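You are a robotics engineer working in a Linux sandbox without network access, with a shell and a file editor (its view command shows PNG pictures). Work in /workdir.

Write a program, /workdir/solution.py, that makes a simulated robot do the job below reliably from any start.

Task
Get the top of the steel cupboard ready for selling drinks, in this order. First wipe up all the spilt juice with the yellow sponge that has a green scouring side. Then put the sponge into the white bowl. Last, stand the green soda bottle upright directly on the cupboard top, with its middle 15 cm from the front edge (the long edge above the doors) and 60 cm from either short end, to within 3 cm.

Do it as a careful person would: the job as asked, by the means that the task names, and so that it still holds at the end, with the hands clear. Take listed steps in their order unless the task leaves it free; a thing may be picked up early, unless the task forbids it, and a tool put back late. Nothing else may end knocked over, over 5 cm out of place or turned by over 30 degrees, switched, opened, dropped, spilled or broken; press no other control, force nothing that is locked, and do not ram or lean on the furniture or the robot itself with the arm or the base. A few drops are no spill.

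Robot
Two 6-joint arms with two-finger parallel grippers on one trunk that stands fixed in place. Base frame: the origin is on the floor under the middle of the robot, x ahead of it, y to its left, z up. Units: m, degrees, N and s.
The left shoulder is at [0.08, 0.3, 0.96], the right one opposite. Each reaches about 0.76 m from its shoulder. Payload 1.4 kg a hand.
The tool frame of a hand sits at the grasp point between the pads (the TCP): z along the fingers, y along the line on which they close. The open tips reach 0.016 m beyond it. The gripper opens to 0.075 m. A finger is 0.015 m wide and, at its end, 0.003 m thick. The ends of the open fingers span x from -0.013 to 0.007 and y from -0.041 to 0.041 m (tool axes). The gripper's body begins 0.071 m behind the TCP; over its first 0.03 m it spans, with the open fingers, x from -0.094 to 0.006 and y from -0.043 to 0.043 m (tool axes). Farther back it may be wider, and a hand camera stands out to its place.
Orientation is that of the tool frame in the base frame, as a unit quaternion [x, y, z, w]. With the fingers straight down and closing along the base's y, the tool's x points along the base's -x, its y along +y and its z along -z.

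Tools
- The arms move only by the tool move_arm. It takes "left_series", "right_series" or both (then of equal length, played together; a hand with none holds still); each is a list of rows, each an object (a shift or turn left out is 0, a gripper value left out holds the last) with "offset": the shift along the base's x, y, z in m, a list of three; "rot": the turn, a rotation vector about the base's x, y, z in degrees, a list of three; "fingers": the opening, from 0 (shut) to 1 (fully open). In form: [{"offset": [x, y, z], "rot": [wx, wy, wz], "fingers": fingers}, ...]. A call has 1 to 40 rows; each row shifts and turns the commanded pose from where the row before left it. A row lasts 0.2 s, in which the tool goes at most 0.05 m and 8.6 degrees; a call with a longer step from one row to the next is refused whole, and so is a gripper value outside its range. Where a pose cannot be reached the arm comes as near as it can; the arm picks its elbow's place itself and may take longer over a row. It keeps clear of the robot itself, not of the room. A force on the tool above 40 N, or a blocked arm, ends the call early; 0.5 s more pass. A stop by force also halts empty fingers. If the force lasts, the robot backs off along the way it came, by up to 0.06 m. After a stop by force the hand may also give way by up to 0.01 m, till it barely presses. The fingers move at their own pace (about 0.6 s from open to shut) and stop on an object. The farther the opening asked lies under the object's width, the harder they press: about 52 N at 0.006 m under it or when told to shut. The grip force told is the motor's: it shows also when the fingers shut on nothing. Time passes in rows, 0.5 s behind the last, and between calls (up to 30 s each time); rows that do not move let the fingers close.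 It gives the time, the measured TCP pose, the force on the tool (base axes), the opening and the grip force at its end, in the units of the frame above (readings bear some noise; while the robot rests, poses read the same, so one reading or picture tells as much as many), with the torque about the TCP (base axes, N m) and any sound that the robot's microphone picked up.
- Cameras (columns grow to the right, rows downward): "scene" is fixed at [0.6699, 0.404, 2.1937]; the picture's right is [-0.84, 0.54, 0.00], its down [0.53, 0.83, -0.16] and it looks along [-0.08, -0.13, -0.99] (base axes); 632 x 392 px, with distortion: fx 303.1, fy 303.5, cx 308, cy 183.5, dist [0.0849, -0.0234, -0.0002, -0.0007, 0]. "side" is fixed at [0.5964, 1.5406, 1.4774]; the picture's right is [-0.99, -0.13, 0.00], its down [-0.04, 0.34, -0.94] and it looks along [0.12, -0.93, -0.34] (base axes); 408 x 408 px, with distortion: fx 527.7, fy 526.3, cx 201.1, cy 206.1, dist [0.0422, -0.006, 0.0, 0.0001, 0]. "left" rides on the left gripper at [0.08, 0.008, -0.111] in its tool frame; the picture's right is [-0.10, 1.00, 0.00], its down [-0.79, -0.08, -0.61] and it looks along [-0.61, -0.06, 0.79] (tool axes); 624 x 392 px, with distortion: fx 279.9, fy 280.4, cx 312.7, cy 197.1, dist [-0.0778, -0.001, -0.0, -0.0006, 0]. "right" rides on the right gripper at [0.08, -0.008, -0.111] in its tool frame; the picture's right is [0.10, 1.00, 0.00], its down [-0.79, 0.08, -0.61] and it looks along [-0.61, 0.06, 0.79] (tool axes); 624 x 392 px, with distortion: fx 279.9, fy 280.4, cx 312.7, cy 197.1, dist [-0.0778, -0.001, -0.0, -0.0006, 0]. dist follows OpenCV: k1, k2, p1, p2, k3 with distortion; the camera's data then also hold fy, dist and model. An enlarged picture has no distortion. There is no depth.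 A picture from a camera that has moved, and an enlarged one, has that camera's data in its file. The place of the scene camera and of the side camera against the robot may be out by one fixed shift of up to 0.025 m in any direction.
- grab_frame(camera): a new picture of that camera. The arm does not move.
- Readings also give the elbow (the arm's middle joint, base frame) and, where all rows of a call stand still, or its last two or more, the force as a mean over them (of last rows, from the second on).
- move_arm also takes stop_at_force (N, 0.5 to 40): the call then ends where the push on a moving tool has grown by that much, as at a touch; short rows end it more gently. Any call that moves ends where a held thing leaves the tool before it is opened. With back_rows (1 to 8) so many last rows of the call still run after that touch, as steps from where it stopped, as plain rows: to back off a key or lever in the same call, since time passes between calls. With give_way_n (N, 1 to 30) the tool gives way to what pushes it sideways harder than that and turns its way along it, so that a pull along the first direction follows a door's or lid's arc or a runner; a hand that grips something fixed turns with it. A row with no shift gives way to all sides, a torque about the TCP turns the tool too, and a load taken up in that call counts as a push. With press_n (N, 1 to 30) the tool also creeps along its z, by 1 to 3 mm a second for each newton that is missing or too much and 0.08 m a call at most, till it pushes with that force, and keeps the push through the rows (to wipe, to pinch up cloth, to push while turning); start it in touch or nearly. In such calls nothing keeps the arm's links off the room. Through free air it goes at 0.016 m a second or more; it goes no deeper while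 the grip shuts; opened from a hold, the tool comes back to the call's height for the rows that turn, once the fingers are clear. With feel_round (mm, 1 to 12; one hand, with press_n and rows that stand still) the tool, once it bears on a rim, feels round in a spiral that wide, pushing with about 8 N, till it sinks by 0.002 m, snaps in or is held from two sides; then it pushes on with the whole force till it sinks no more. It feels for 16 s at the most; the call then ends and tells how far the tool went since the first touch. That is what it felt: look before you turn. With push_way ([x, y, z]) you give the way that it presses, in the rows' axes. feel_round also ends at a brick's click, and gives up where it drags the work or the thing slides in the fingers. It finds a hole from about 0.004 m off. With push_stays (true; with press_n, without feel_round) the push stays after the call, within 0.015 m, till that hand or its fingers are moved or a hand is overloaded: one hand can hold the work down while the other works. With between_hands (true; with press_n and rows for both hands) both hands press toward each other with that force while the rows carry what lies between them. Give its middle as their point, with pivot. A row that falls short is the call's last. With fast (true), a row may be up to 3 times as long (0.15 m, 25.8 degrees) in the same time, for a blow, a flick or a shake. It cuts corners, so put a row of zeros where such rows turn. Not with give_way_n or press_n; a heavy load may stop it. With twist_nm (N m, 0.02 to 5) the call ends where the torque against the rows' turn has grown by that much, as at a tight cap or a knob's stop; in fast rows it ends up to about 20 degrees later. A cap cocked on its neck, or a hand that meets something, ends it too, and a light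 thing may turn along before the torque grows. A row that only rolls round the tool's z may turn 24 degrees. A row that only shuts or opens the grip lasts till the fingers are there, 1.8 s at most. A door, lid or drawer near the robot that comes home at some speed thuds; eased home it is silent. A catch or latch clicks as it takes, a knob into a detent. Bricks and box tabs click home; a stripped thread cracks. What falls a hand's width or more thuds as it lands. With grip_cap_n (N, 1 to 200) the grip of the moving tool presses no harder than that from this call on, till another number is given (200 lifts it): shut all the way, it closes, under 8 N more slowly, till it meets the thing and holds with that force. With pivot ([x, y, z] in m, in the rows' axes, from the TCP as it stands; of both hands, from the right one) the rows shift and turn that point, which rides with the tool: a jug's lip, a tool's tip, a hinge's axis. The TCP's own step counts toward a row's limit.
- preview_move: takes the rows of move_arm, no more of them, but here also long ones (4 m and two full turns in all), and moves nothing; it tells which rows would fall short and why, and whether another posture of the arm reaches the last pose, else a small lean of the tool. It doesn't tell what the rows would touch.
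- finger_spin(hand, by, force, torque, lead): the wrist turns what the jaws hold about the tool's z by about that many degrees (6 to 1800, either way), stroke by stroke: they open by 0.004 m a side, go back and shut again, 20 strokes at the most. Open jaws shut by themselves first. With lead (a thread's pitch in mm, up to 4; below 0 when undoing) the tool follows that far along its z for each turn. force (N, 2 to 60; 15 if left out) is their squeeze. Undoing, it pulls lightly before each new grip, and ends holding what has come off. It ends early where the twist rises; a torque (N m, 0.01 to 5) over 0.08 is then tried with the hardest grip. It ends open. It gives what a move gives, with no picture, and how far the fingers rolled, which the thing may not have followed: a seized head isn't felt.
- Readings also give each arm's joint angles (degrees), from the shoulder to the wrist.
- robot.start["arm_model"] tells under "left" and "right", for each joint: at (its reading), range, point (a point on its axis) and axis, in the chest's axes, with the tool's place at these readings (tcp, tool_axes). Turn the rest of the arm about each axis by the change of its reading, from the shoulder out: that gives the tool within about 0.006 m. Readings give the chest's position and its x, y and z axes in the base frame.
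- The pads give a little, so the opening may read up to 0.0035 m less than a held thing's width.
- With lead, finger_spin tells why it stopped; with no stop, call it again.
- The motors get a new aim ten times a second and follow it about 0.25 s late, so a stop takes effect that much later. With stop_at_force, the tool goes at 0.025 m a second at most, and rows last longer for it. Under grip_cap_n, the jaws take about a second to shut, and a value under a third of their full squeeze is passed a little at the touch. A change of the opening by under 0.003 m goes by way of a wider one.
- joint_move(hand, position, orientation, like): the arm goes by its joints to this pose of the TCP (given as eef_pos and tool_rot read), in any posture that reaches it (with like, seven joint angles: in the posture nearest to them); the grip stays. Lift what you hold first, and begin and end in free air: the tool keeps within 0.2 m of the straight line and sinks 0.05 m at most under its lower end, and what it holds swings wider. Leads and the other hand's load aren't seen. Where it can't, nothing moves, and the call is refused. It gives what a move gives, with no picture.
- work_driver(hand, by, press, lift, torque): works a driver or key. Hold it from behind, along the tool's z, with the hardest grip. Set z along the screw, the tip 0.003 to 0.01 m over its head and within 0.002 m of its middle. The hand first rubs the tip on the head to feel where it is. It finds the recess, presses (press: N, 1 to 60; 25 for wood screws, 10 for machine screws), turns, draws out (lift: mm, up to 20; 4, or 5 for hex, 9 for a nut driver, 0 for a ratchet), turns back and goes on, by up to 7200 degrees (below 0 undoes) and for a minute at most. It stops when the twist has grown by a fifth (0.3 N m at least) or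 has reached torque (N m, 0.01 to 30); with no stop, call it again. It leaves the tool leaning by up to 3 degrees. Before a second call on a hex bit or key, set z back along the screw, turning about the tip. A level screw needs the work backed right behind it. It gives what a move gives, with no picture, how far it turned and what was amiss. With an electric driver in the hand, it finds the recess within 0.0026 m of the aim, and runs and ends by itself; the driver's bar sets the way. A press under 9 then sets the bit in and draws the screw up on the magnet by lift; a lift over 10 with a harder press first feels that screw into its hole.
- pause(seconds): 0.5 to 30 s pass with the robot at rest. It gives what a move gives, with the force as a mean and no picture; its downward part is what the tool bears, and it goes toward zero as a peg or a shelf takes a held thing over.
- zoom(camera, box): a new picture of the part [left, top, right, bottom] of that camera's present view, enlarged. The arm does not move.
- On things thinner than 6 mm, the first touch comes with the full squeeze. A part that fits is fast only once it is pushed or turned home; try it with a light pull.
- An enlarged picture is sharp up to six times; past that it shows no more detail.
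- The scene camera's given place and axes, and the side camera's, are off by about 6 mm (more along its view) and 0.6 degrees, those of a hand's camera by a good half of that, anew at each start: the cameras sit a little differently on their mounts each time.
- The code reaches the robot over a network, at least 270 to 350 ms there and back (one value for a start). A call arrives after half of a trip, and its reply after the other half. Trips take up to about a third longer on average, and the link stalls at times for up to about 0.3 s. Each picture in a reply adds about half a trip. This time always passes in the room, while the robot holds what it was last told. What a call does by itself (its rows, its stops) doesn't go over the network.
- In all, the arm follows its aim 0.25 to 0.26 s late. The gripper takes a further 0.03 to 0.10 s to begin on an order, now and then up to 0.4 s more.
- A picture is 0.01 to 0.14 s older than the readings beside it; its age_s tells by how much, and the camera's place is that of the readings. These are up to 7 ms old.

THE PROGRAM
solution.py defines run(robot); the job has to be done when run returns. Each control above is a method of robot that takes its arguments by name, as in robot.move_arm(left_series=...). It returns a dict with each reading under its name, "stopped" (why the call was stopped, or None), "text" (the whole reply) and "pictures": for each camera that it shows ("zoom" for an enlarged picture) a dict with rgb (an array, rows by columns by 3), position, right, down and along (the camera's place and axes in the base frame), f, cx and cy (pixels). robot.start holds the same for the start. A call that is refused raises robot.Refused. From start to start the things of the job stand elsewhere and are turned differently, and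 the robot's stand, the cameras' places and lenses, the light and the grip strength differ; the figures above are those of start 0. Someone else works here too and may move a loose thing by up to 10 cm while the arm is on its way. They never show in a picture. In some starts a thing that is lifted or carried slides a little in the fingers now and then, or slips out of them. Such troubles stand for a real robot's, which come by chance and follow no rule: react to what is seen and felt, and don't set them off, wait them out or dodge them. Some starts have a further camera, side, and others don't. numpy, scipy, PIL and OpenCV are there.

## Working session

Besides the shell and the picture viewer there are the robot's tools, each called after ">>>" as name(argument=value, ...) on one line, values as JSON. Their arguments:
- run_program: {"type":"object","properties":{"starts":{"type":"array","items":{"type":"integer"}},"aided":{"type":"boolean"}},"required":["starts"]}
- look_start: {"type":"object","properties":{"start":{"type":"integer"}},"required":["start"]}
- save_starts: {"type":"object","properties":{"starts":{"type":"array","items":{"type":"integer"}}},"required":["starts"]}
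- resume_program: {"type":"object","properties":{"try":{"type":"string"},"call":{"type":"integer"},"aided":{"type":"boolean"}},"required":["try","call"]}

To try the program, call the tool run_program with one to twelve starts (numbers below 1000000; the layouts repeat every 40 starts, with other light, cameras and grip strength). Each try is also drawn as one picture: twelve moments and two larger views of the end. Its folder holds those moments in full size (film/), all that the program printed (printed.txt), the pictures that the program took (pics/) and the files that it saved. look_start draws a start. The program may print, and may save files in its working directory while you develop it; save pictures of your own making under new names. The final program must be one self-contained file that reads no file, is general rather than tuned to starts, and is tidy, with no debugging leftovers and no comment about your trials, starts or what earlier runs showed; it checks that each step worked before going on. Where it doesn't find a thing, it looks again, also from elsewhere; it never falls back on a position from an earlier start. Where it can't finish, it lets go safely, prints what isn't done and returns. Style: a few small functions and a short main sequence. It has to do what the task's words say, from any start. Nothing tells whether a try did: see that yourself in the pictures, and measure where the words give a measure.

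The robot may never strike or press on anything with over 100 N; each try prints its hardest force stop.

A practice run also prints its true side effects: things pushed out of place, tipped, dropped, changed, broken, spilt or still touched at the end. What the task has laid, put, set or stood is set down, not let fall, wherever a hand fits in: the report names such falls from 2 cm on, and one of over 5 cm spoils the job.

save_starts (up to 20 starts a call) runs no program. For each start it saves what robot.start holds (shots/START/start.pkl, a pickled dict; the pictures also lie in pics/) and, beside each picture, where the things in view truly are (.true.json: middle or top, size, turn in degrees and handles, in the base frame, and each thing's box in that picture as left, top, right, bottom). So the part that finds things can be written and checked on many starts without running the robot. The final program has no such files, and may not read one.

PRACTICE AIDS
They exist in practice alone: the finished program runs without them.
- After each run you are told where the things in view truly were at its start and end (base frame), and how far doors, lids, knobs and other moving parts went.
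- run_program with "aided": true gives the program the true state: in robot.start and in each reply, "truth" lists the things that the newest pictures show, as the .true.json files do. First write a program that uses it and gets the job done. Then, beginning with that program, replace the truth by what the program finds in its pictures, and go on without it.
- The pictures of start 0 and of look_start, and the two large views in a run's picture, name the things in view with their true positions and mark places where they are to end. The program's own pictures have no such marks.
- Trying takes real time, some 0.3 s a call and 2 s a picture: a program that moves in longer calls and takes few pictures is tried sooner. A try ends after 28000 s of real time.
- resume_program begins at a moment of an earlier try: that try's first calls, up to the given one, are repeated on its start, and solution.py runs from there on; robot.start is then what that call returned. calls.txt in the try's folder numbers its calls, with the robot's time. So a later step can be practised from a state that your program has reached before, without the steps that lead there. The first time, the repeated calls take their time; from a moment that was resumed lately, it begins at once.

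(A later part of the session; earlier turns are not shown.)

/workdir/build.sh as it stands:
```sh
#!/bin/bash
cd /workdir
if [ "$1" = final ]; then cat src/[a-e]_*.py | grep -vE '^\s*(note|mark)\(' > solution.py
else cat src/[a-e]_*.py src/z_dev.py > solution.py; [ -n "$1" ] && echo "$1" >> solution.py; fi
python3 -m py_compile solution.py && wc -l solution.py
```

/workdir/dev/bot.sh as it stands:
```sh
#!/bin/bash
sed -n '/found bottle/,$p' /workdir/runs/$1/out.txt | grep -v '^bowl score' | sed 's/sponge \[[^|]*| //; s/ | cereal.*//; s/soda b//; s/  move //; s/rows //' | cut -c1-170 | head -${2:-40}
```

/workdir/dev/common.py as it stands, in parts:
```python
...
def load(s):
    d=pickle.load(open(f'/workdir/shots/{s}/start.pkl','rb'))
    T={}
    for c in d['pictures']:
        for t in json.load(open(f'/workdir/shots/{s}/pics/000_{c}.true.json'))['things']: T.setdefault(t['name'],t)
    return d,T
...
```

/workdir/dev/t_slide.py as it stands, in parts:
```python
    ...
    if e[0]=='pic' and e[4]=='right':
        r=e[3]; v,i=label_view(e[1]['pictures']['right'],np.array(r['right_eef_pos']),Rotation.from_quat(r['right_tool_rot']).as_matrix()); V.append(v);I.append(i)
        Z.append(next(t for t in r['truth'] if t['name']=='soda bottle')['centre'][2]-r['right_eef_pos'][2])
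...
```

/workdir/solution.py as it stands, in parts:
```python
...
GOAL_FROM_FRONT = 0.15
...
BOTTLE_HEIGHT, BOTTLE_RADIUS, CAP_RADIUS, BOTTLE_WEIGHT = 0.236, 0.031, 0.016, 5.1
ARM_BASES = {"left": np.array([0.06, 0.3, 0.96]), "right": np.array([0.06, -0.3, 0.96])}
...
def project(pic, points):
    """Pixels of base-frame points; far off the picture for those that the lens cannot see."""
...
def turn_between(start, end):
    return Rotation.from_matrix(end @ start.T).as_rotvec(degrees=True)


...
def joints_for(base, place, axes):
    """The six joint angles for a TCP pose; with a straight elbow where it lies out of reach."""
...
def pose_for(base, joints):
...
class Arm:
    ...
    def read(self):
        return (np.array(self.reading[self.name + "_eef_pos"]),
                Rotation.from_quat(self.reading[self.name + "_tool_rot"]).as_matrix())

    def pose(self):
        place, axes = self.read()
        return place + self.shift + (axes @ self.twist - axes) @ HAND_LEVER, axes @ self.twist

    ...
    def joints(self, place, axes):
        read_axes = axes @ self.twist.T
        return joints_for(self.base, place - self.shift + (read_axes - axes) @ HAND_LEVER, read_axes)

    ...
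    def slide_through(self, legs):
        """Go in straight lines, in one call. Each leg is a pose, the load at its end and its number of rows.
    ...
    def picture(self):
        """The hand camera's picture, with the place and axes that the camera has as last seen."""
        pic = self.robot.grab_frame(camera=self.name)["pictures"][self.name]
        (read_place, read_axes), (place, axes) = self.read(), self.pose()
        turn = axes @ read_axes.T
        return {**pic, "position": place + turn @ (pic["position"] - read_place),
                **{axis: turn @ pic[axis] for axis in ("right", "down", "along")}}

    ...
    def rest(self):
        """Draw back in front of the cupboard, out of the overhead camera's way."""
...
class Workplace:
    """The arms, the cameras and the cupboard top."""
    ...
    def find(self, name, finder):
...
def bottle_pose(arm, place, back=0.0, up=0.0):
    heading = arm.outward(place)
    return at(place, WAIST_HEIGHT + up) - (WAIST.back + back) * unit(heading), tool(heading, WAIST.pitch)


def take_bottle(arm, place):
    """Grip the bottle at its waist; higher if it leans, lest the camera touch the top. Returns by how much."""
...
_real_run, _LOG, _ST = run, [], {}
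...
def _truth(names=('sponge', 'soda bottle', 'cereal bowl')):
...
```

View /workdir/dev/v.png

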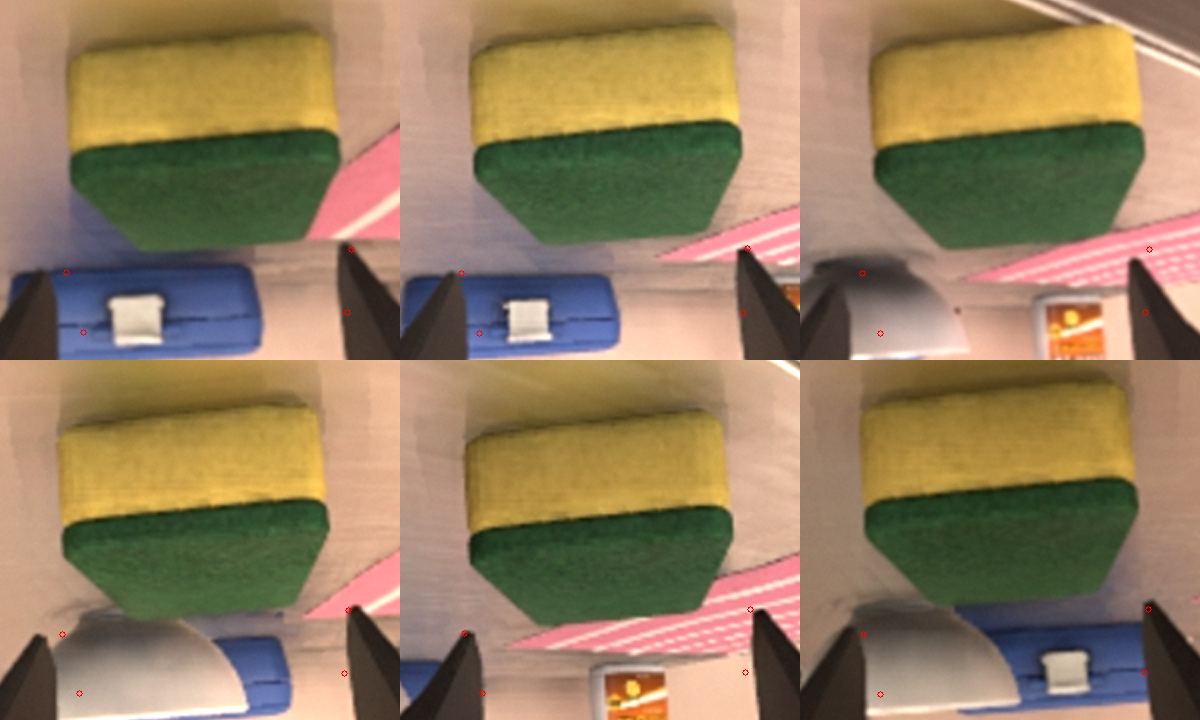

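```bash
cd /workdir/dev; grep RES ../runs/030_start15/out.txt | cut -c1-120 | head -30; python3 - <<'E'
import pickle,numpy as np,sys
sys.path.insert(0,'..')
from solution import *
L=pickle.load(open('../runs/033_start22/log.pkl','rb'))
print(L[65][1]['text'][:260].replace('\n',' | '))
for k in (63,65,80,82,84,202,204,206,212,214):
    r=L[k][1]; rows=L[k][2]['right_series']
    print(k, r['t'], 'z',r['right_eef_pos'][2], 'F',r['right_wrist_force'],r['right_torque'], r['right_joint angles'][1:5], 'dz',[round(1000*x['offset'][2]) for x in rows], 'STOP' if r['stopped'] else '')
E
```

```text
RES 0.54 down ok 55 9.3 [-0.1 -1.1 -2.4 -5.7 -0.2 -0.2] z 1.015 F [-5.8, 2.3, -5.0]
RES  still ok 55 9.3 [-0.  -1.1 -2.4 -5.8 -0.  -0.2] z 1.015 F [-5.0, 2.1, -5.4]
RES 0.54 up ok 68 10.8 [-0.1 -2.9 -2.  -5.9  0.   0.1] z 1.018 F [-0.1, -0.2, -8.3]
RES  still ok 68 10.8 [-0.1 -2.9 -2.  -5.8  0.   0.1] z 1.019 F [0.4, -0.8, -8.4]
RES 0.57 down ok 55 9.0 [ 0.1 -1.3 -2.3 -5.4  0.3  0. ] z 1.013 F [-6.2, 2.1, -6.4]
RES  still ok 55 9.0 [ 0.1 -1.3 -2.3 -5.4  0.2  0. ] z 1.013 F [-5.0, 2.5, -5.6]
RES 0.57 up ok 73 11.2 [-0.2 -3.  -2.3 -5.9 -0.2  0.2] z 1.016 F [-2.8, 1.2, -9.2]
RES  still ok 72 11.0 [-0.2 -3.  -2.1 -5.9 -0.2  0.1] z 1.018 F [1.3, 0.3, -8.1]
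RES 0.6 down ok 55 9.0 [ 0.2 -1.3 -2.2 -5.5  0.2 -0.2] z 1.014 F [-5.2, 2.1, -7.2]
RES  still ok 55 9.0 [ 0.2 -1.3 -2.2 -5.5  0.2 -0.2] z 1.014 F [-4.4, 2.0, -5.8]
RES 0.6 up ok 75 11.1 [-0.2 -3.2 -2.1 -5.9  0.1  0.2] z 1.017 F [-5.1, 0.7, -8.0]
RES  still STOP stopped in row 2 (left hand): the arm was blocke
RES 0.63 down ok 25 2.9 [ 0.1 -2.3  0.8 -1.3  0.4 -0.3] z 1.046 F [-6.9, 2.4, -5.8]
RES  still ok 25 2.9 [ 0.1 -2.3  0.8 -1.4  0.4 -0.3] z 1.046 F [-6.9, 2.6, -4.5]
RES 0.63 up STOP stopped in row 6 (left hand): the arm was blocke
RES 0.66 down ok 16 1.3 [ 0.1 -1.8  0.7 -0.3  0.1 -0.3] z 1.057 F [-6.4, 2.3, -6.4]
RES  still ok 16 1.3 [ 0.1 -1.8  0.7 -0.2  0.1 -0.3] z 1.057 F [-8.0, 3.0, -6.0]
RES 0.66 up STOP stopped in row 6 (left hand): the arm was blocke
RES 0.69 down ok 16 1.2 [ 0.1 -2.   1.3 -0.5  0.3 -0.4] z 1.06 F [-9.0, 4.6, -6.7]
RES  still ok 16 1.3 [ 0.1 -2.2  1.8 -0.8  0.4 -0.3] z 1.06 F [-9.6, 3.3, -7.3]
RES 0.69 up STOP stopped in row 6 (left hand): the arm was blocke
t: 132.4 | left_eef_pos: [0.3258, 0.3504, 1.0273] | left_tool_rot: [-0.002, 0.966, 0.0, 0.259] | left_wrist_force: [-0.9, -0.3, -0.5] | left_torque: [0.01, 0.0, 0.02] | left_width: 0.0748 | left_grip_force: 0.0 | left_joint angles: [-12.8, -17.1, 0.0, 110.5, 57.3, 83.7, -11
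63 127.5 z 1.0059 F [-2.6, -1.9, -0.5] [0.06, -0.14, -0.02] [10.8, 0.0, 126.2, -39.3] dz [0, 0] 
65 132.4 z 1.0084 F [0.6, -0.8, -2.4] [0.01, 0.0, 0.0] [8.4, 0.0, 124.0, -30.7] dz [2, 6, 9, 11, 11, 9, 6, 2, 15, 9, 11, 9, 4, -19, -9, -3] STOP
80 162.0 z 1.0086 F [-3.0, -1.0, -0.2] [0.08, -0.01, 0.02] [10.4, 0.0, 126.5, -39.8] dz [0, 0] 
82 166.4 z 1.0352 F [-2.1, -0.9, -2.3] [0.02, -0.01, 0.03] [7.5, 0.0, 124.1, -35.5] dz [2, 6, 9, 11, 11, 9, 6, 2, 17, 9, 11, 9, 3, -19, -9, -3] 
84 169.8 z 1.0107 F [0.4, 0.2, -1.1] [0.0, -0.02, 0.0] [10.1, 0.0, 122.0, -31.0] dz [6, 5, 3, 3, 1, -1, -11, -4] STOP
202 411.4 z 1.0383 F [-5.5, -0.7, -2.3] [-0.02, -0.1, -0.06] [9.2, 0.0, 121.5, -34.8] dz [2, 6, 9, 11, 11, 10, 6, 2, 17, 9, 11, 9, 3, -19, -9, -3] 
204 414.3 z 1.0395 F [0.6, 0.3, -3.2] [0.07, -0.03, -0.06] [11.2, 0.0, 118.8, -34.2] dz [9, 2, 3, 2, 1, -1, -12, -4] 
206 417.2 z 1.0405 F [-4.1, -2.2, -3.5] [0.01, 0.03, 0.0] [13.5, 0.0, 115.6, -33.2] dz [8, 3, 2, 2, 1, 1, -8, -3] 
212 425.7 z 1.0387 F [-4.3, -3.2, -5.1] [-0.06, 0.06, 0.02] [21.6, 0.0, 104.9, -30.2] dz [2, 1, 2, 1, 1, 3, -6, -3] 
214 429.1 z 1.011 F [-0.4, 0.7, -1.6] [-0.04, 0.08, -0.06] [25.6, 0.0, 100.3, -24.1] dz [-2, 2, 3, 2, 1, 3, -5, -3] STOP
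```

```bash
cd /workdir/dev; ./bot.sh 033_start1 200 | grep -vE '^(fit|left [0-9]+ load 0.0|right [0-9]+ load 0.0)' | sed -n '32,62p' | cut -c1-140; grep -h aligned ../runs/030_start15/out.txt; for d in ../runs/027_* ../runs/029_* ../runs/033_*; do s=$(grep -E '^slid|MARK gripped' $d/out.txt | awk '{printf "%s ", ($1=="MARK"?"|":$2)}'); echo "$s" | grep -qE '[0-9][0-9]' && echo "${d:8} $s"; done
```

```text
MARK borne t 176.9 call 88  [0.574, 0.088, 1.046] tilt 3 foot 0.928
slid 31 likeness 0.8
MARK unloaded t 181.4 call 90  [0.574, 0.09, 1.018] tilt 3 foot 0.899
MARK open t 184.1 call 92  [0.576, 0.096, 1.016] foot 0.9
MARK back t 187.7 call 93  [0.576, 0.096, 1.016] foot 0.9
found bottle [0.5789 0.087 ]
bottle off [-70. -52.]
  aligned [20.1 -4.8  7. ] [ 0.3  5.  -1.9]
  aligned [19.  -3.1  6.5] [ 0.6  5.4 -1.7]
MARK before grip t 206.1 call 101  [0.576, 0.096, 1.016] foot 0.9
MARK gripped t 208.0 call 102  [0.576, 0.095, 1.016] foot 0.9
left 16 load 5.1 at [0.5888 0.0824 1.0169] err [ 1.9 -1.3 10.2] dq [-0.1 -0.3 -0.2 -1.4 -0.3  0. ] w 0.0566
MARK borne t 213.1 call 104  [0.575, 0.095, 1.019] tilt 8 foot 0.897
slid 31 likeness 0.81
left 8 load 5.1 at [0.5889 0.084  1.0447] err [2.3 0.2 6.8] dq [ 0.2 -0.1 -0.6 -0.2  0.3 -0. ] w 0.0566
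MARK borne t 216.1 call 106  [0.574, 0.094, 1.047] tilt 7 foot 0.925
slid 31 likeness 0.79
!! {'stopped': 'stopped in row 8 (left hand): the arm was blocked; the commanded pose is now the measured one', 't': 219.5, "left joints all
Trying again: the left arm stopped: stopped in row 8 (left hand): the arm was blocked; the commanded pose is now the measured one
found bottle [0.5929 0.103 ]
bottle off [-56. -36.]
  aligned [20.5 -3.4  8.5] [ 0.7  5.4 -1.9]
  aligned [18.6 -3.5  7.2] [ 0.8  5.5 -1.6]
MARK before grip t 244.8 call 120  [0.591, 0.113, 1.016] foot 0.9
MARK gripped t 246.3 call 121  [0.59, 0.112, 1.017] foot 0.9
!! {'stopped': 'stopped in row 16 (left hand): the arm was blocked; the commanded pose is now the measured one', 't': 251.3, "left joints al
Trying again: the left arm stopped: stopped in row 16 (left hand): the arm was blocked; the commanded pose is now the measured one
!! {'stopped': None, 't': 255.1, 'left hand out of reach, approached as far as the arm can': "row 1 (row 1: the arm can't take that pose fro
found bottle [0.6029 0.097 ]
bottle off [-46. -42.]
  aligned [22.2 -2.5  8.4] [ 0.7  5.3 -1.8]
  aligned [3.6 9.  7. ] [-0.6  5.   0.2]
  aligned [1.6 9.7 4.3] [-0.7  5.   0.1]
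027_start1 | 1 | 28 | 0 | | | 
033_start1 | 0 32 31 31 31 30 31 31 31 | 31 31 | | 1 0 0 
```

```bash
cd /workdir; cat > src/x1.py <<'E'
def _real_run(robot):
    work = Workplace(robot); arm = work.right; _ST['hand'] = 'right'
    arm.aim_unsure = True; arm.rest()
    work.top = work.find('t', find_top); place = work.find('b', find_bottle); take_bottle(arm, place)
    B = lambda up: bottle_pose(arm, place, up=up)
    W = BOTTLE_WEIGHT
    send0 = arm.send
    def go(tag, legs, extra=0, **opt):
        arm.send = lambda poses, fingers=None, **o: send0(poses + extra * poses[-1:], fingers, **o, **opt)
        t0 = _ST['r']['t']
        try:
            arm.slide_through(legs); p, R = arm.read()
            print('RES', tag, 'ok', round(1000 * np.linalg.norm(arm.aim[0] - p)), np.linalg.norm(turn_between(R, arm.aim[1])).round(1), (joints_for(arm.base, *arm.aim) - joints_for(arm.base, p, R)).round(1), 'z', arm.pose()[0][2].round(3), round(_ST['r']['t'] - t0, 1), _truth(('soda bottle',))[7:])
        except Upset as u:
            print('RES', tag, 'STOP', str(u)[33:75], round(_ST['r']['t'] - t0, 1))
            arm.send = send0
            p, R = B(0); R = R @ arm.twist.T; p = pose_for(arm.base, arm.joints(*B(0)))[0]
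            arm.reading = robot.joint_move(hand='right', position=p.tolist(), orientation=Rotation.from_matrix(R).as_quat().tolist(), like=arm.reading['right_joint angles']); arm.aim = p, R
            return
        arm.send = send0
        arm.slide_through([(B(-0.002), W, 8), (B(-0.002), 0, 8)])
    hop = lambda h=0.022, k=1: [(arm.pose(), W, 8 * k), (B(h + 0.012), W, 5 * k), (B(h), W, 3 * k)]
    for _ in range(2):
        go('hop', hop())
        go('up only', hop()[:2])
        go('high', hop(0.05))
        go('saf', hop(), stop_at_force=40)
        go('fast', hop(), fast=True)
        go('still', hop(), 3)
        go('slow', hop(k=2))
        go('low', hop(0.01))
E
./build.sh; cat src/x1.py >> solution.py; grep -n -B1 -A1 '^5[0-9] ' runs/033_start22/calls.txt | sed -n 1,12p; grep 'MARK released' runs/033_start22/out.txt | cut -c1-50
```

```text
1067 solution.py
49-49 101.2 s move_arm
50:50 103.2 s move_arm
51:51 109.0 s move_arm
52:52 109.3 s grab_frame
53:53 109.8 s zoom
54:54 110.3 s grab_frame
55:55 114.9 s move_arm
56:56 115.4 s grab_frame
57:57 117.2 s move_arm
58:58 118.4 s move_arm
59:59 118.7 s grab_frame
60-60 121.7 s move_arm
MARK released t 101.2 call 49 sponge [0.764, -0.01
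```

>>> resume_program(try="033_start22", call=51, aided=true)

```text
start 22: the program ran to its end; ended at 240 s after 45 calls; force stops 0; side effects: soda is still touched; sponge was dropped, not set down; sponge was let fall 5 cm into its place; picture: runs/034_start22/film.png
truly, at the start (base frame, m): sponge middle [0.548, 0.261, 0.916]; cereal bowl middle [0.766, -0.015, 0.934], turned -107.0 degrees; soda bottle middle [0.57, -0.2, 1.02], turned 0.0 degrees; steel cupboard top top [0.742, 0.05, 0.9], turned -90.0 degrees; plastic plate middle [0.57, -0.2, 0.906], turned 0.0 degrees; dish cloth middle [0.651, 0.469, 0.901]; lid middle [0.57, -0.2, 1.132], turned 0.0 degrees; urn tap lever middle [0.703, -0.33, 1.073], turned to 0.0 degrees (shut 0.0, open 60.0); urn heat dial middle [0.75, -0.27, 0.951], turned to 180.0 degrees (shut 180.0, open 0.0); left steel cupboard sliding door middle [0.492, 0.316, 0.528], slid to 0.0 (shut 0.0, open 0.44); right steel cupboard sliding door middle [0.514, -0.216, 0.528], slid to 0.0 (shut 0.0, open 0.44)
truly, at the end (base frame, m): sponge middle [0.762, -0.013, 0.941]; cereal bowl middle [0.766, -0.015, 0.934], turned -107.0 degrees; soda bottle middle [0.566, -0.197, 1.024], turned -3.0 degrees; steel cupboard top top [0.742, 0.05, 0.9], turned -90.0 degrees; plastic plate middle [0.608, -0.193, 0.911], turned -2.0 degrees; lid middle [0.572, -0.195, 1.136], turned -3.0 degrees; urn heat dial middle [0.75, -0.27, 0.951], turned to 180.0 degrees (shut 180.0, open 0.0); urn tap lever middle [0.703, -0.33, 1.073], turned to 0.0 degrees (shut 0.0, open 60.0); urn middle [0.833, -0.33, 1.095], turned -90.0 degrees; dish cloth middle [0.651, 0.469, 0.901]; urn cord middle [0.985, -0.097, 0.948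]; urn lid middle [0.859, -0.33, 1.307], turned -90.0 degrees
truly, parts that move: urn tap lever turns from 0 (shut) to 60 (open) degrees: 0 at the start, 0 to 0 on the way, 0 at the end; urn heat dial turns from 180 (shut) to 0 (open) degrees: 180 at the start, 180 to 180 on the way, 180 at the end; left steel cupboard sliding door slides from 0 (shut) to 440 (open) mm: 0 at the start, 0 to 0 on the way, 0 at the end; right steel cupboard sliding door slides from 0 (shut) to 440 (open) mm: 0 at the start, 0 to 0 on the way, 0 at the end; lunch box clip turns from 0 (shut) to 95 (open) degrees: 0 at the start, 0 to 0 on the way, 0 at the end; lunch box lid turns from 0 (shut) to 105 (open) degrees: -0 at the start, -0 to -0 on the way, -0 at the end
```

```bash
cd /workdir; grep -E 'RES|Error|Refus' runs/034_start22/out.txt | cut -c1-150; grep -E '^!!' runs/034_start22/out.txt | sed 's/.*soda b//' | cut -c1-60
```

```text
RES hop STOP  row 16 (right hand): the arm was blocked; 4.5
RES up only ok 63 10.3 [ 0.1 -2.6 -2.  -5.6  0.3 -0.3] z 1.023 3.5 [0.57, -0.197, 1.052] tilt 1 foot 0.935
RES high STOP  row 16 (right hand): the arm was blocked; 4.6
RES saf STOP  row 16 (right hand): the arm was blocked; 7.1
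RES fast STOP  row 16 (right hand): the arm was blocked; 4.6
RES still STOP  row 19 (right hand): the arm was blocked; 5.2
RES slow STOP  row 32 (right hand): the arm was blocked; 7.7
RES low STOP  row 16 (right hand): the arm was blocked; 4.5
RES hop STOP  row 16 (right hand): the arm was blocked; 4.5
RES up only ok 65 10.2 [-0.  -2.6 -2.6 -5.1  0.1 -0. ] z 1.022 3.4 [0.569, -0.197, 1.052] tilt 1 foot 0.935
RES high STOP  row 16 (right hand): the arm was blocked; 4.5
RES saf STOP  row 16 (right hand): the arm was blocked; 7.1
RES fast ok 44 8.3 [ 0.1 -1.2 -0.9 -6.1  0.2  0. ] z 1.011 4.0 [0.571, -0.196, 1.043] tilt 2 foot 0.925
RES still STOP  row 19 (right hand): the arm was blocked; 5.1
RES slow ok 46 8.8 [ 0.2 -0.9 -1.  -6.9  0.2  0.1] z 1.01 7.2 [0.569, -0.197, 1.043] tilt 2 foot 0.924
RES low STOP  row 16 (right hand): the arm was blocked; 4.5
 [0.566, -0.197, 1.022] tilt 4 foot 0.903 | cereal [0.766, -
 [0.56, -0.198, 1.031] tilt 7 foot 0.91 | cereal [0.766, -0.
 [0.564, -0.197, 1.022] tilt 4 foot 0.902 | cereal [0.766, -
 [0.565, -0.197, 1.022] tilt 5 foot 0.902 | cereal [0.766, -
 [0.566, -0.197, 1.022] tilt 4 foot 0.902 | cereal [0.766, -
 [0.565, -0.197, 1.022] tilt 4 foot 0.902 | cereal [0.766, -
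 [0.568, -0.197, 1.021] tilt 2 foot 0.903 | cereal [0.766, -
 [0.565, -0.197, 1.022] tilt 5 foot 0.902 | cereal [0.766, -
 [0.562, -0.198, 1.034] tilt 8 foot 0.913 | cereal [0.766, -
 [0.566, -0.197, 1.023] tilt 6 foot 0.903 | cereal [0.766, -
 [0.566, -0.198, 1.024] tilt 6 foot 0.903 | cereal [0.766, -
 [0.566, -0.197, 1.024] tilt 4 foot 0.905 | cereal [0.766, -
```

```bash
cd /workdir/dev; cat > trail4.py <<'E'
import pickle,numpy as np,sys,glob
sys.path.insert(0,'..')
from solution import joints_for,ARM_BASES
from scipy.spatial.transform import Rotation as Ro
def walk(L,A):
    o=[];bad=False
    for k,e in enumerate(L):
        if e[0]=='joint_move': A[e[2]['hand']]=[np.array(e[2]['position']),Ro.from_quat(e[2]['orientation'])];bad=False
        if e[0]!='move_arm': continue
        h='left' if 'left_series' in e[2] else 'right'; r=e[1]; rows=e[2][h+'_series']
        for x in rows: A[h][0]=A[h][0]+x['offset'];A[h][1]=Ro.from_rotvec(x['rot'],degrees=True)*A[h][1]
        p,R=np.array(r[h+'_eef_pos']),Ro.from_quat(r[h+'_tool_rot'])
        dq=joints_for(ARM_BASES[h],A[h][0],A[h][1].as_matrix())-joints_for(ARM_BASES[h],p,R.as_matrix())
        if r['stopped']: o.append(h[0]+'STOP'); bad=True
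        elif not bad and abs(dq[3])>4.5: o.append(f"{h[0]}{-dq[3]:.1f}/{1000*np.linalg.norm(A[h][0]-p):.0f}")
    return o
for d in sorted(sum([glob.glob('/workdir/runs/'+a) for a in sys.argv[1:]],[])):
    L=pickle.load(open(d+'/log.pkl','rb'))
    A={h:[np.array(L[0][1][h+'_eef_pos']),Ro.from_quat(L[0][1][h+'_tool_rot'])] for h in('left','right')}
    print(d[14:],' '.join(walk(L,A)))
E
python3 trail4.py '027_*' '029_*' '033_*' | cut -c1-200
```

```text
027_start1 l5.3/55 l6.3/62 lSTOP l6.0/51 l4.9/53 lSTOP l5.6/53 l5.9/63 lSTOP lSTOP lSTOP lSTOP
027_start12 l6.4/52 l5.5/60 l6.7/54 l6.7/53 l6.6/53 l6.6/51 l6.5/48 l6.1/47 l6.0/46 l6.6/47
027_start13 r6.9/40 r6.3/40 r5.8/45 r6.5/46 r6.2/45 r6.3/45 r6.5/45 r6.0/48 r6.5/47 r6.3/49
027_start14 r6.1/42 r6.1/42 r6.5/44 r6.2/44 r6.9/44 r6.7/47 r6.8/44 r6.4/50 r6.0/48 r6.2/50
027_start23 r6.5/42 r5.8/40 r6.4/43 r6.3/44 r6.6/43 r6.3/43 r6.0/43 r6.1/45 r6.7/44 r6.2/47
027_start5 r6.0/42 r5.4/44 r6.4/45 r5.8/45 r6.4/45 r6.2/45 r6.6/45 r6.0/47 r6.3/47 r6.5/49
029_start1 l5.9/59 lSTOP lSTOP lSTOP lSTOP lSTOP lSTOP
029_start15 l6.3/49 l7.0/73 l6.9/70 l6.5/68 l6.5/67 l6.6/64 l6.9/61 l6.2/50 l6.5/46
029_start16 l-8.4/13 l-7.9/8 l-7.5/6 l-7.3/6 l-7.5/3 l-6.9/8 l-7.3/11 l-6.9/4 l-6.9/3 l-7.5/3 l-6.9/3 l-6.9/3 l-7.0/4 l-5.4/10 r6.2/45 r6.3/46 r6.0/56 r6.2/55 r6.5/58 r6.5/59 r6.4/59 r6.1/59 r6.1/61
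029_start17 r6.6/44 r6.5/56 r7.0/58 r6.3/59 r6.2/59 r6.2/59 r6.3/62 r6.1/60 r5.9/61
029_start18 r6.6/46 r6.6/56 r6.9/59 r6.8/60 r6.7/58 r6.2/58 r6.5/62 r6.4/61 r6.7/59
029_start19 r6.5/45 r7.5/59 r6.7/59 r6.7/60 r6.4/61 r7.0/61 r7.1/63 r6.4/64 r6.8/63 l6.2/46 l6.2/66
029_start20 r6.1/44 r6.1/56 r6.5/58 r6.5/60 r6.5/58 r6.5/61 r6.4/62 r6.3/62 r6.3/61
029_start21 lSTOP r6.8/46 r7.0/57 r7.4/58 r6.7/59 r7.4/61 r7.0/61 r6.9/63 r7.0/62 r6.5/64
033_start1 r6.2/45 r5.9/42 r6.4/45 r6.1/46 r6.2/46 r5.6/47 r6.2/53 r6.0/60 r6.4/60 l5.9/41 l7.1/44 lSTOP lSTOP l6.4/44 l6.5/59 l6.9/60
033_start21 lSTOP r7.5/45 r7.5/58 r7.5/59 r7.7/58 r7.7/59 r7.3/62 r7.6/61 r7.0/61 r7.3/61
033_start22 rSTOP r6.8/46 rSTOP rSTOP rSTOP rSTOP rSTOP rSTOP rSTOP r6.2/46 r6.5/46 r6.7/52 r6.5/57 r6.8/58 r6.8/61 rSTOP l5.8/47 l5.4/47 l5.9/46
033_start23 r6.4/45 r6.8/45 r6.0/47 r6.5/54 r6.6/55 r6.4/57 r6.6/59 r6.1/59 r6.6/60
033_start24 l-6.1/10 l-6.6/10 l-5.5/10 l-6.1/9 l-6.0/4 l-8.6/4 l-8.5/47 l-8.0/49 l-8.0/50 l-8.0/50 l-14.6/10 l-7.6/3 r6.2/47 r6.9/59 r6.9/60 r6.7/59 r7.0/61 r6.6/63 r6.6/61 r6.6/60 r6.5/61
033_start25 r6.4/47 r6.5/49 r6.5/49 r6.3/54 r6.8/62 r6.5/60 r6.7/63 r6.7/60 l6.9/47 l6.9/59 l6.7/60 l6.6/61
033_start27 r6.4/44 r6.7/44 r6.3/46 r6.3/47 r6.6/48 r6.6/58 r7.1/58 r6.2/60 l6.7/45 l6.5/56 l6.0/57 l6.6/58
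033_start29 r5.9/46 r6.0/46 r6.1/48 r6.3/51 r6.7/59 r6.8/60 r6.2/61 r6.4/63 l6.7/44 l6.4/58 l6.9/59 l6.5/60
033_start30 l-4.6/40 l-5.4/42 l-4.6/44 r6.2/46 r6.4/57 r7.2/60 r6.6/62 r7.0/63 r6.4/62 r6.4/63 r6.8/63 r6.1/64
033_start8 r6.5/45 r6.4/47 r6.1/46 r6.5/47 r6.5/48 r6.3/51 r6.5/56 r6.4/60 l6.4/49 l6.9/61 l6.9/60 l7.1/62
```

```bash
cd /workdir; cat > src/x1.py <<'E'
def _real_run(robot):
    global eased
    work = Workplace(robot); arm = getattr(work, HAND); _ST['hand'] = HAND
    arm.aim_unsure = True; arm.rest()
    work.top = work.find('t', find_top); place = work.find('b', find_bottle); take_bottle(arm, place)
    W = BOTTLE_WEIGHT
    e0 = eased
    eased = lambda n: e0(n) if n > 4 else 1 - np.cos(np.linspace(0, np.pi / 2, n + 1)[1:])
    def go(tag, legs):
        arm.slide_through(legs); p, R = arm.read()
        print('RES', tag, 'ok', round(1000 * np.linalg.norm(arm.aim[0] - p)), np.linalg.norm(turn_between(R, arm.aim[1])).round(1), 'z', arm.pose()[0][2].round(3), _truth(('soda bottle',))[7:])
        arm.picture()
    goal = np.array([work.top.front + GOAL_FROM_FRONT, work.top.middle])
    go('lift', [(arm.pose(), W, 8), (bottle_pose(arm, place, up=0.022), W, 4)])
    spots = np.linspace(place, goal, 9)
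    for s in list(spots[1:]) + list(spots[-2:3:-1]) + list(spots[5:]):
        go('go', [(bottle_pose(arm, s, up=0.022), W, 4)])
    arm.slide_through([(bottle_pose(arm, goal, up=-0.004), load, 8) for load in (BOTTLE_WEIGHT, 0.0)])
E
./build.sh; cat src/x1.py >> solution.py; echo "HAND='right'" >> solution.py
```

```text
1067 solution.py
```

>>> resume_program(try="033_start22", call=51, aided=true)

```text
start 22: the program ran to its end; ended at 153 s after 34 calls; force stops 0; side effects: soda is still touched; sponge was dropped, not set down; sponge was let fall 5 cm into its place; picture: runs/035_start22/film.png
truly, at the start (base frame, m): sponge middle [0.548, 0.261, 0.916]; cereal bowl middle [0.766, -0.015, 0.934], turned -107.0 degrees; soda bottle middle [0.57, -0.2, 1.02], turned 0.0 degrees; steel cupboard top top [0.742, 0.05, 0.9], turned -90.0 degrees; plastic plate middle [0.57, -0.2, 0.906], turned 0.0 degrees; dish cloth middle [0.651, 0.469, 0.901]; lid middle [0.57, -0.2, 1.132], turned 0.0 degrees; urn tap lever middle [0.703, -0.33, 1.073], turned to 0.0 degrees (shut 0.0, open 60.0); urn heat dial middle [0.75, -0.27, 0.951], turned to 180.0 degrees (shut 180.0, open 0.0); left steel cupboard sliding door middle [0.492, 0.316, 0.528], slid to 0.0 (shut 0.0, open 0.44); right steel cupboard sliding door middle [0.514, -0.216, 0.528], slid to 0.0 (shut 0.0, open 0.44)
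truly, at the end (base frame, m): sponge middle [0.762, -0.013, 0.941]; cereal bowl middle [0.766, -0.015, 0.934], turned -107.0 degrees; soda bottle middle [0.582, -0.005, 1.018], turned 17.0 degrees; steel cupboard top top [0.742, 0.05, 0.9], turned -90.0 degrees; lid middle [0.588, 0.001, 1.13], turned 17.0 degrees; plastic plate middle [0.57, -0.2, 0.906], turned 0.0 degrees; urn heat dial middle [0.75, -0.27, 0.951], turned to 180.0 degrees (shut 180.0, open 0.0); urn tap lever middle [0.703, -0.33, 1.073], turned to 0.0 degrees (shut 0.0, open 60.0); lunch box clip middle [0.87, 0.23, 0.945], turned to 0.0 degrees (shut 0.0, open 95.0); dish cloth middle [0.651, 0.469, 0.901]; urn cord middle [0.985, -0.097, 0.948]; urn middle [0.833, -0.33, 1.095], turned -90.0 degrees; lunch box lid middle [0.945, 0.23, 0.967], turned to -0.0 degrees (shut 0.0, open 105.0); lunch box middle [0.948, 0.23, 0.921], turned -90.0 degrees
truly, parts that move: urn tap lever turns from 0 (shut) to 60 (open) degrees: 0 at the start, 0 to 0 on the way, 0 at the end; urn heat dial turns from 180 (shut) to 0 (open) degrees: 180 at the start, 180 to 180 on the way, 180 at the end; left steel cupboard sliding door slides from 0 (shut) to 440 (open) mm: 0 at the start, 0 to 0 on the way, 0 at the end; right steel cupboard sliding door slides from 0 (shut) to 440 (open) mm: 0 at the start, 0 to 0 on the way, 0 at the end; lunch box clip turns from 0 (shut) to 95 (open) degrees: 0 at the start, 0 to 0 on the way, 0 at the end; lunch box lid turns from 0 (shut) to 105 (open) degrees: -0 at the start, -0 to -0 on the way, -0 at the end
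Traceback (most recent call last):
```

```bash
cd /workdir; grep -E 'RES|Upset|Error|Refus' runs/035_start22/out.txt | cut -c1-150; python3 - <<'E'
import pickle,numpy as np
L=pickle.load(open('runs/035_start22/log.pkl','rb'))
for e in [e for e in L if e[0]=='move_arm'][-4:]: print([[round(1000*v) for v in x['offset']] for x in e[2]['right_series']], e[1]['right_eef_pos'], e[1]['stopped'])
E
```

```text
RES lift ok 62 10.2 z 1.012 [0.571, -0.199, 1.042] tilt 1 foot 0.925
RES go ok 54 9.1 z 1.008 [0.573, -0.168, 1.039] tilt 1 foot 0.922
RES go ok 51 8.8 z 1.012 [0.575, -0.133, 1.042] tilt 1 foot 0.925
RES go ok 53 8.8 z 1.01 [0.577, -0.1, 1.04] tilt 1 foot 0.923
RES go ok 52 8.9 z 1.012 [0.582, -0.068, 1.041] tilt 1 foot 0.924
RES go ok 53 8.9 z 1.012 [0.584, -0.035, 1.042] tilt 1 foot 0.924
RES go ok 54 8.8 z 1.012 [0.587, -0.002, 1.04] tilt 1 foot 0.923
RES go ok 54 9.1 z 1.014 [0.59, 0.03, 1.041] tilt 2 foot 0.924
RES go ok 57 9.0 z 1.012 [0.592, 0.062, 1.039] tilt 1 foot 0.922
RES go ok 68 10.8 z 1.009 [0.591, 0.029, 1.035] tilt 2 foot 0.917
    raise Upset(f"the {self.name} arm stopped: {self.reading['stopped']}")
<run_path>.Upset: the right arm stopped: stopped in row 4 (right hand): the arm was blocked; the commanded pose is now the measured one
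[[1, 4, 1], [1, 6, 0], [1, 10, 0], [1, 11, 0]] [0.5806, 0.0349, 1.0345] None
[[0, 5, 7], [0, 8, -1], [0, 10, -2], [0, 12, -2]] [0.5823, 0.0674, 1.0324] None
[[-1, -10, 6], [0, -7, 4], [0, -11, -1], [-1, -13, -1]] [0.5831, 0.0317, 1.0297] None
[[2, -5, 2], [-1, -6, -1], [-2, -9, -1], [-2, -12, -2]] [0.573, -0.002, 1.0073] stopped in row 4 (right hand): the arm was blocked; the commanded pose is now the measured one
```

```bash
cd /workdir; ./build.sh; cd dev; cat > tips2.py <<'E'
import pickle,numpy as np,sys,glob,cv2
sys.path.insert(0,'..')
from solution import *
def carried(pic, start, end):
    turn = end[1] @ start[1].T
    return {**pic, "position": end[0] + turn @ (pic["position"] - start[0]), **{axis: turn @ pic[axis] for axis in ("right","down","along")}}
def sample(pic, points, blur):
    u, v = np.moveaxis(project(pic, points).astype(np.float32), -1, 0)
    bright = np.log(cv2.GaussianBlur(pic["rgb"][..., 0], (0, 0), blur) + np.float32(10))
    return cv2.remap(bright, u, v, cv2.INTER_LINEAR, borderMode=cv2.BORDER_REPLICATE)
def off(pic,width):
    x, y = np.meshgrid(np.linspace(-0.008, 0.001, 10), np.arange(-0.009, 0.0091, 0.00025), indexing='ij')
    o=[];s=[]
    for side in (1,-1):
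        b=sample(pic,np.dstack([x,y+side*width/2,np.full_like(x,0.016)]),0.8)
        st=-side*np.gradient(b.mean(0)); o.append(y[0,st.argmax()]); s.append(st.max())
    return o,s
M=[]
for d in sorted(sum([glob.glob('../runs/'+a) for a in sys.argv[1:]],[])):
    L=pickle.load(open(d+'/log.pkl','rb')); S=L[0][1]
    for h in ('left','right'):
        mount=carried(S['pictures'][h],(np.array(S[h+'_eef_pos']),Rotation.from_quat(S[h+'_tool_rot']).as_matrix()),(np.zeros(3),np.eye(3)))
        P=[(S['pictures'][h],S)]+[(e[1]['pictures'][h],e[3]) for e in L if e[0]=='pic' and e[4]==h and e[3][h+'_width']>0.07]
        R=[off({**mount,'rgb':p['rgb']},r[h+'_width']) for p,r in P][:5]
        if h=='left': print(d[8:],h,' '.join(f"{500*sum(o):.1f}({1000*(o[0]-o[1]):.1f},{min(s):.2f})" for o,s in R))
        M.append((h,np.median([500*sum(o) for o,s in R]),np.median([1000*(o[0]-o[1]) for o,s in R])))
for h in ('left','right'): a=np.array([m[1:] for m in M if m[0]==h]); print(h,a.mean(0),a.std(0))
E
python3 tips2.py '029_*' '033_*' '027_start1?' '027_start5'
```

```text
1067 solution.py
027_start12 left -2.4(2.3,0.05) -2.5(2.5,0.07) -2.4(2.3,0.08) -2.6(2.3,0.11) -2.4(2.8,0.13)
027_start13 left 0.9(1.8,0.06) 1.0(2.0,0.05) 1.0(2.0,0.04)
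027_start14 left -0.9(1.8,0.04) -0.9(2.3,0.11) -0.9(2.3,0.10)
027_start5 left -3.0(0.0,0.06) -3.0(0.5,0.09) -5.2(-4.0,0.03)
029_start1 left 0.3(-0.5,0.05) 0.3(0.0,0.04) 3.3(-6.0,0.12) 2.6(-4.8,0.12) 0.3(0.0,0.13)
029_start15 left -3.0(2.0,0.06) -3.1(1.8,0.03) -3.2(2.0,0.02) -3.1(2.8,0.12) -3.0(3.0,0.15)
029_start16 left 1.3(4.5,0.03) 1.4(4.8,0.09) 1.4(4.8,0.11)
029_start17 left 0.6(4.3,0.04) 0.5(4.5,0.12) 0.5(4.5,0.10) 0.5(4.5,0.08)
029_start18 left 0.1(-0.3,0.04) 0.0(0.5,0.08) 0.1(0.3,0.07)
029_start19 left -4.4(1.8,0.04) -4.6(2.3,0.09) -4.6(2.3,0.05) 2.8(-12.5,0.08) -4.5(2.5,0.10)
029_start20 left 0.6(3.8,0.05) 0.6(4.3,0.09) -2.5(11.0,0.01) -0.7(7.0,0.01)
029_start21 left 0.6(1.8,0.05) 0.5(2.0,0.14) 0.5(2.0,0.12) 0.6(1.8,0.14) 0.6(1.8,0.09)
033_start1 left 0.3(-0.5,0.05) 0.3(0.0,0.09) -2.5(5.5,0.02) 4.6(-8.8,0.10) 0.3(0.0,0.13)
033_start21 left 0.6(1.8,0.05) 0.5(2.0,0.14) 0.5(2.0,0.12) 0.8(1.0,0.10) 0.6(1.3,0.01)
033_start22 left 1.6(2.3,0.05) 1.5(3.0,0.12) 1.5(3.0,0.08) 1.5(3.0,0.14) 1.5(3.0,0.14)
033_start23 left -2.2(-1.0,0.04) -2.1(-0.3,0.10) 3.3(-11.5,0.06)
033_start24 left 1.9(-1.3,0.05) 1.9(-0.8,0.11) 2.1(-0.8,0.10)
033_start25 left 0.6(4.3,0.05) 0.5(5.0,0.10) 0.0(6.0,0.03) 0.5(5.0,0.15) 0.5(5.0,0.14)
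033_start27 left -2.0(-2.0,0.07) -2.1(-1.8,0.11) -2.1(-2.3,0.06) -2.2(-1.5,0.15) -2.1(-1.3,0.15)
033_start29 left -1.9(1.3,0.05) -1.7(1.5,0.11) -1.9(1.8,0.11) 0.4(5.8,0.02) -2.0(1.5,0.14)
033_start30 left -5.6(2.3,0.05) -5.6(2.8,0.10) -5.6(2.8,0.06)
033_start8 left -2.1(5.3,0.05) -2.2(5.5,0.14) -2.1(5.3,0.06) -2.0(6.0,0.15) -2.2(6.0,0.15)
left [-0.8722  1.9602] [1.994  2.1131]
right [0.4261 1.4034] [2.8451 2.2418]
```

```bash
cd /workdir/dev; grep -B7 -A3 'held thing left' ../runs/033_start21/out.txt | head -12 | sed 's/| soda.*//; s/"left joints.*}//' | cut -c1-200; echo; grep -B4 'held thing left' ../runs/029_start21/out.txt | head -6| sed 's/| soda.*//; s/"left joints.*}//'  | cut -c1-200; python3 - <<'E'
import pickle,numpy as np,sys,glob
sys.argv=['x']
exec(open('tips2.py').read().split('M=[]')[0])
bad=0;A=[]
for d in sorted(glob.glob('../shots/*')):
    S=pickle.load(open(d+'/start.pkl','rb'))
    for h in ('left','right'):
        mount=carried(S['pictures'][h],(np.array(S[h+'_eef_pos']),Rotation.from_quat(S[h+'_tool_rot']).as_matrix()),(np.zeros(3),np.eye(3)))
        o,s=off(mount,S[h+'_width']); A.append((500*sum(o),1000*(o[0]-o[1]),min(s)))
A=np.array(A).reshape(-1,2,3)
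for k in (0,1): print(A[:,k].mean(0).round(2),A[:,k].std(0).round(2),A[:,k].min(0).round(2),A[:,k].max(0).round(2))
print(np.sort(A[:,0,1]).round(1)); print(np.sort(A[:,1,1]).round(1))
E
```

```text
bowl score 0.64
  move left rows 6 load -1.0 at [0.4821 0.2753 0.916 ] err [-5.6 -0.9 -8.9] dq [-0.1  0.6  0.2  1.2  0.1  0. ] w 0.0448
MARK laid t 69.1 call 35 sponge [0.511, 0.295, 0.916] yaw 175 
  move left rows 25 load 0.0 at [0.484  0.2766 0.9198] err [-1.7  0.2 -5.2] dq [ 0.1  0.3  0.2  0.4  0.  -0.2] w 0.075
  move left rows 2 load 0.0 at [0.4855 0.2757 0.929 ] err [ 0.  -0.7  4. ] dq [-0.1 -0.5  0.1 -0.2  0.   0.1] w 0.075
  move left rows 2 load 0.0 at [0.4875 0.278  0.9243] err [ 1.8  1.6 -0.6] dq [ 0.1  0.4 -0.4 -0.  -0.3  0. ] w 0.075
MARK before grip t 77.4 call 38 sponge [0.511, 0.295, 0.916] yaw 175 
!! {'stopped': 'stopped in row 1 (left hand): the held thing left the tool; the commanded pose is now the measured one', 't': 82.2,  sponge [0.522, 0.321, 0.916] yaw 167 
Trying again: the left arm stopped: stopped in row 1 (left hand): the held thing left the tool; the commanded pose is now the measured one
  move left rows 2 load 0.0 at [0.49   0.2763 0.9271] err [ 0.1 -0.9  0.5] dq [-0.1  0.   0.  -0.2 -0.  -0.1] w 0.0005
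  move left rows 11 load 0.0 at [0.4099 0.2818 0.9675] err [-0.1  0.4  0.9] dq [ 0.1 -0.2 -0.   0.2 -0.  -0.1] w 0.0748
  move left rows 25 load 0.0 at [0.3293 0.3492 1.0321] err [-0.7 -0.8  2.1] dq [-0.2 -0.6  0.1 -0.  -0.1 -0.2] w 0.0748

  move left rows 2 load 0.0 at [0.4874 0.2768 0.9289] err [1.9 0.5 3.9] dq [ 0.  -0.5 -0.5  0.8 -0.1  0.1] w 0.075
MARK flat t 127.0 call 63 sponge [0.515, 0.293, 0.916] yaw 175 
  move left rows 5 load 0.0 at [0.4898 0.2759 0.9716] err [-0.2 -0.2  3.5] dq [-0.1 -0.7 -0.1  0.7 -0.1 -0.1] w 0.0178
MARK lifted t 133.2 call 65 sponge [0.523, 0.293, 0.953] yaw 169 
!! {'stopped': 'stopped in row 2 (left hand): the held thing left the tool; the commanded pose is now the measured one', 't': 134.3,  sponge [0.538, 0.313, 0.916] yaw 0 
[-0.71  1.49  0.05] [2.11 1.86 0.01] [-5.62 -3.25  0.03] [3.5  6.25 0.07]
[-0.09  0.96  0.06] [2.37 2.07 0.01] [-7.75 -3.    0.04] [4.75 6.75 0.07]
[-3.3 -2.  -1.3 -1.3 -1.  -1.  -0.8 -0.5 -0.5 -0.3 -0.3 -0.3  0.   0.   0.3  0.5  0.5  0.5  0.8  0.8  0.8  0.8  1.   1.   1.   1.3  1.3  1.3  1.5  1.5  1.5  1.5  1.5  1.8  1.8  1.8  1.8  1.8  1.8  2.   2.   2.   2.3
  2.3  2.3  2.3  2.8  2.8  2.8  3.   3.8  4.   4.3  4.3  4.3  4.3  4.5  5.3  5.3  6.3]
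[-3.  -2.8 -2.5 -2.  -1.5 -1.5 -1.3 -1.3 -1.3 -1.  -1.  -1.  -0.8 -0.5 -0.5 -0.5 -0.5 -0.5 -0.5 -0.3 -0.3  0.   0.   0.   0.3  0.5  0.8  0.8  0.8  0.8  1.   1.   1.   1.   1.3  1.3  1.3  1.5  1.5  1.5  1.8  2.   2.
  2.   2.   2.3  2.5  2.5  2.8  2.8  3.   3.3  3.5  3.5  4.   4.3  4.8  5.3  5.3  6.8]
```

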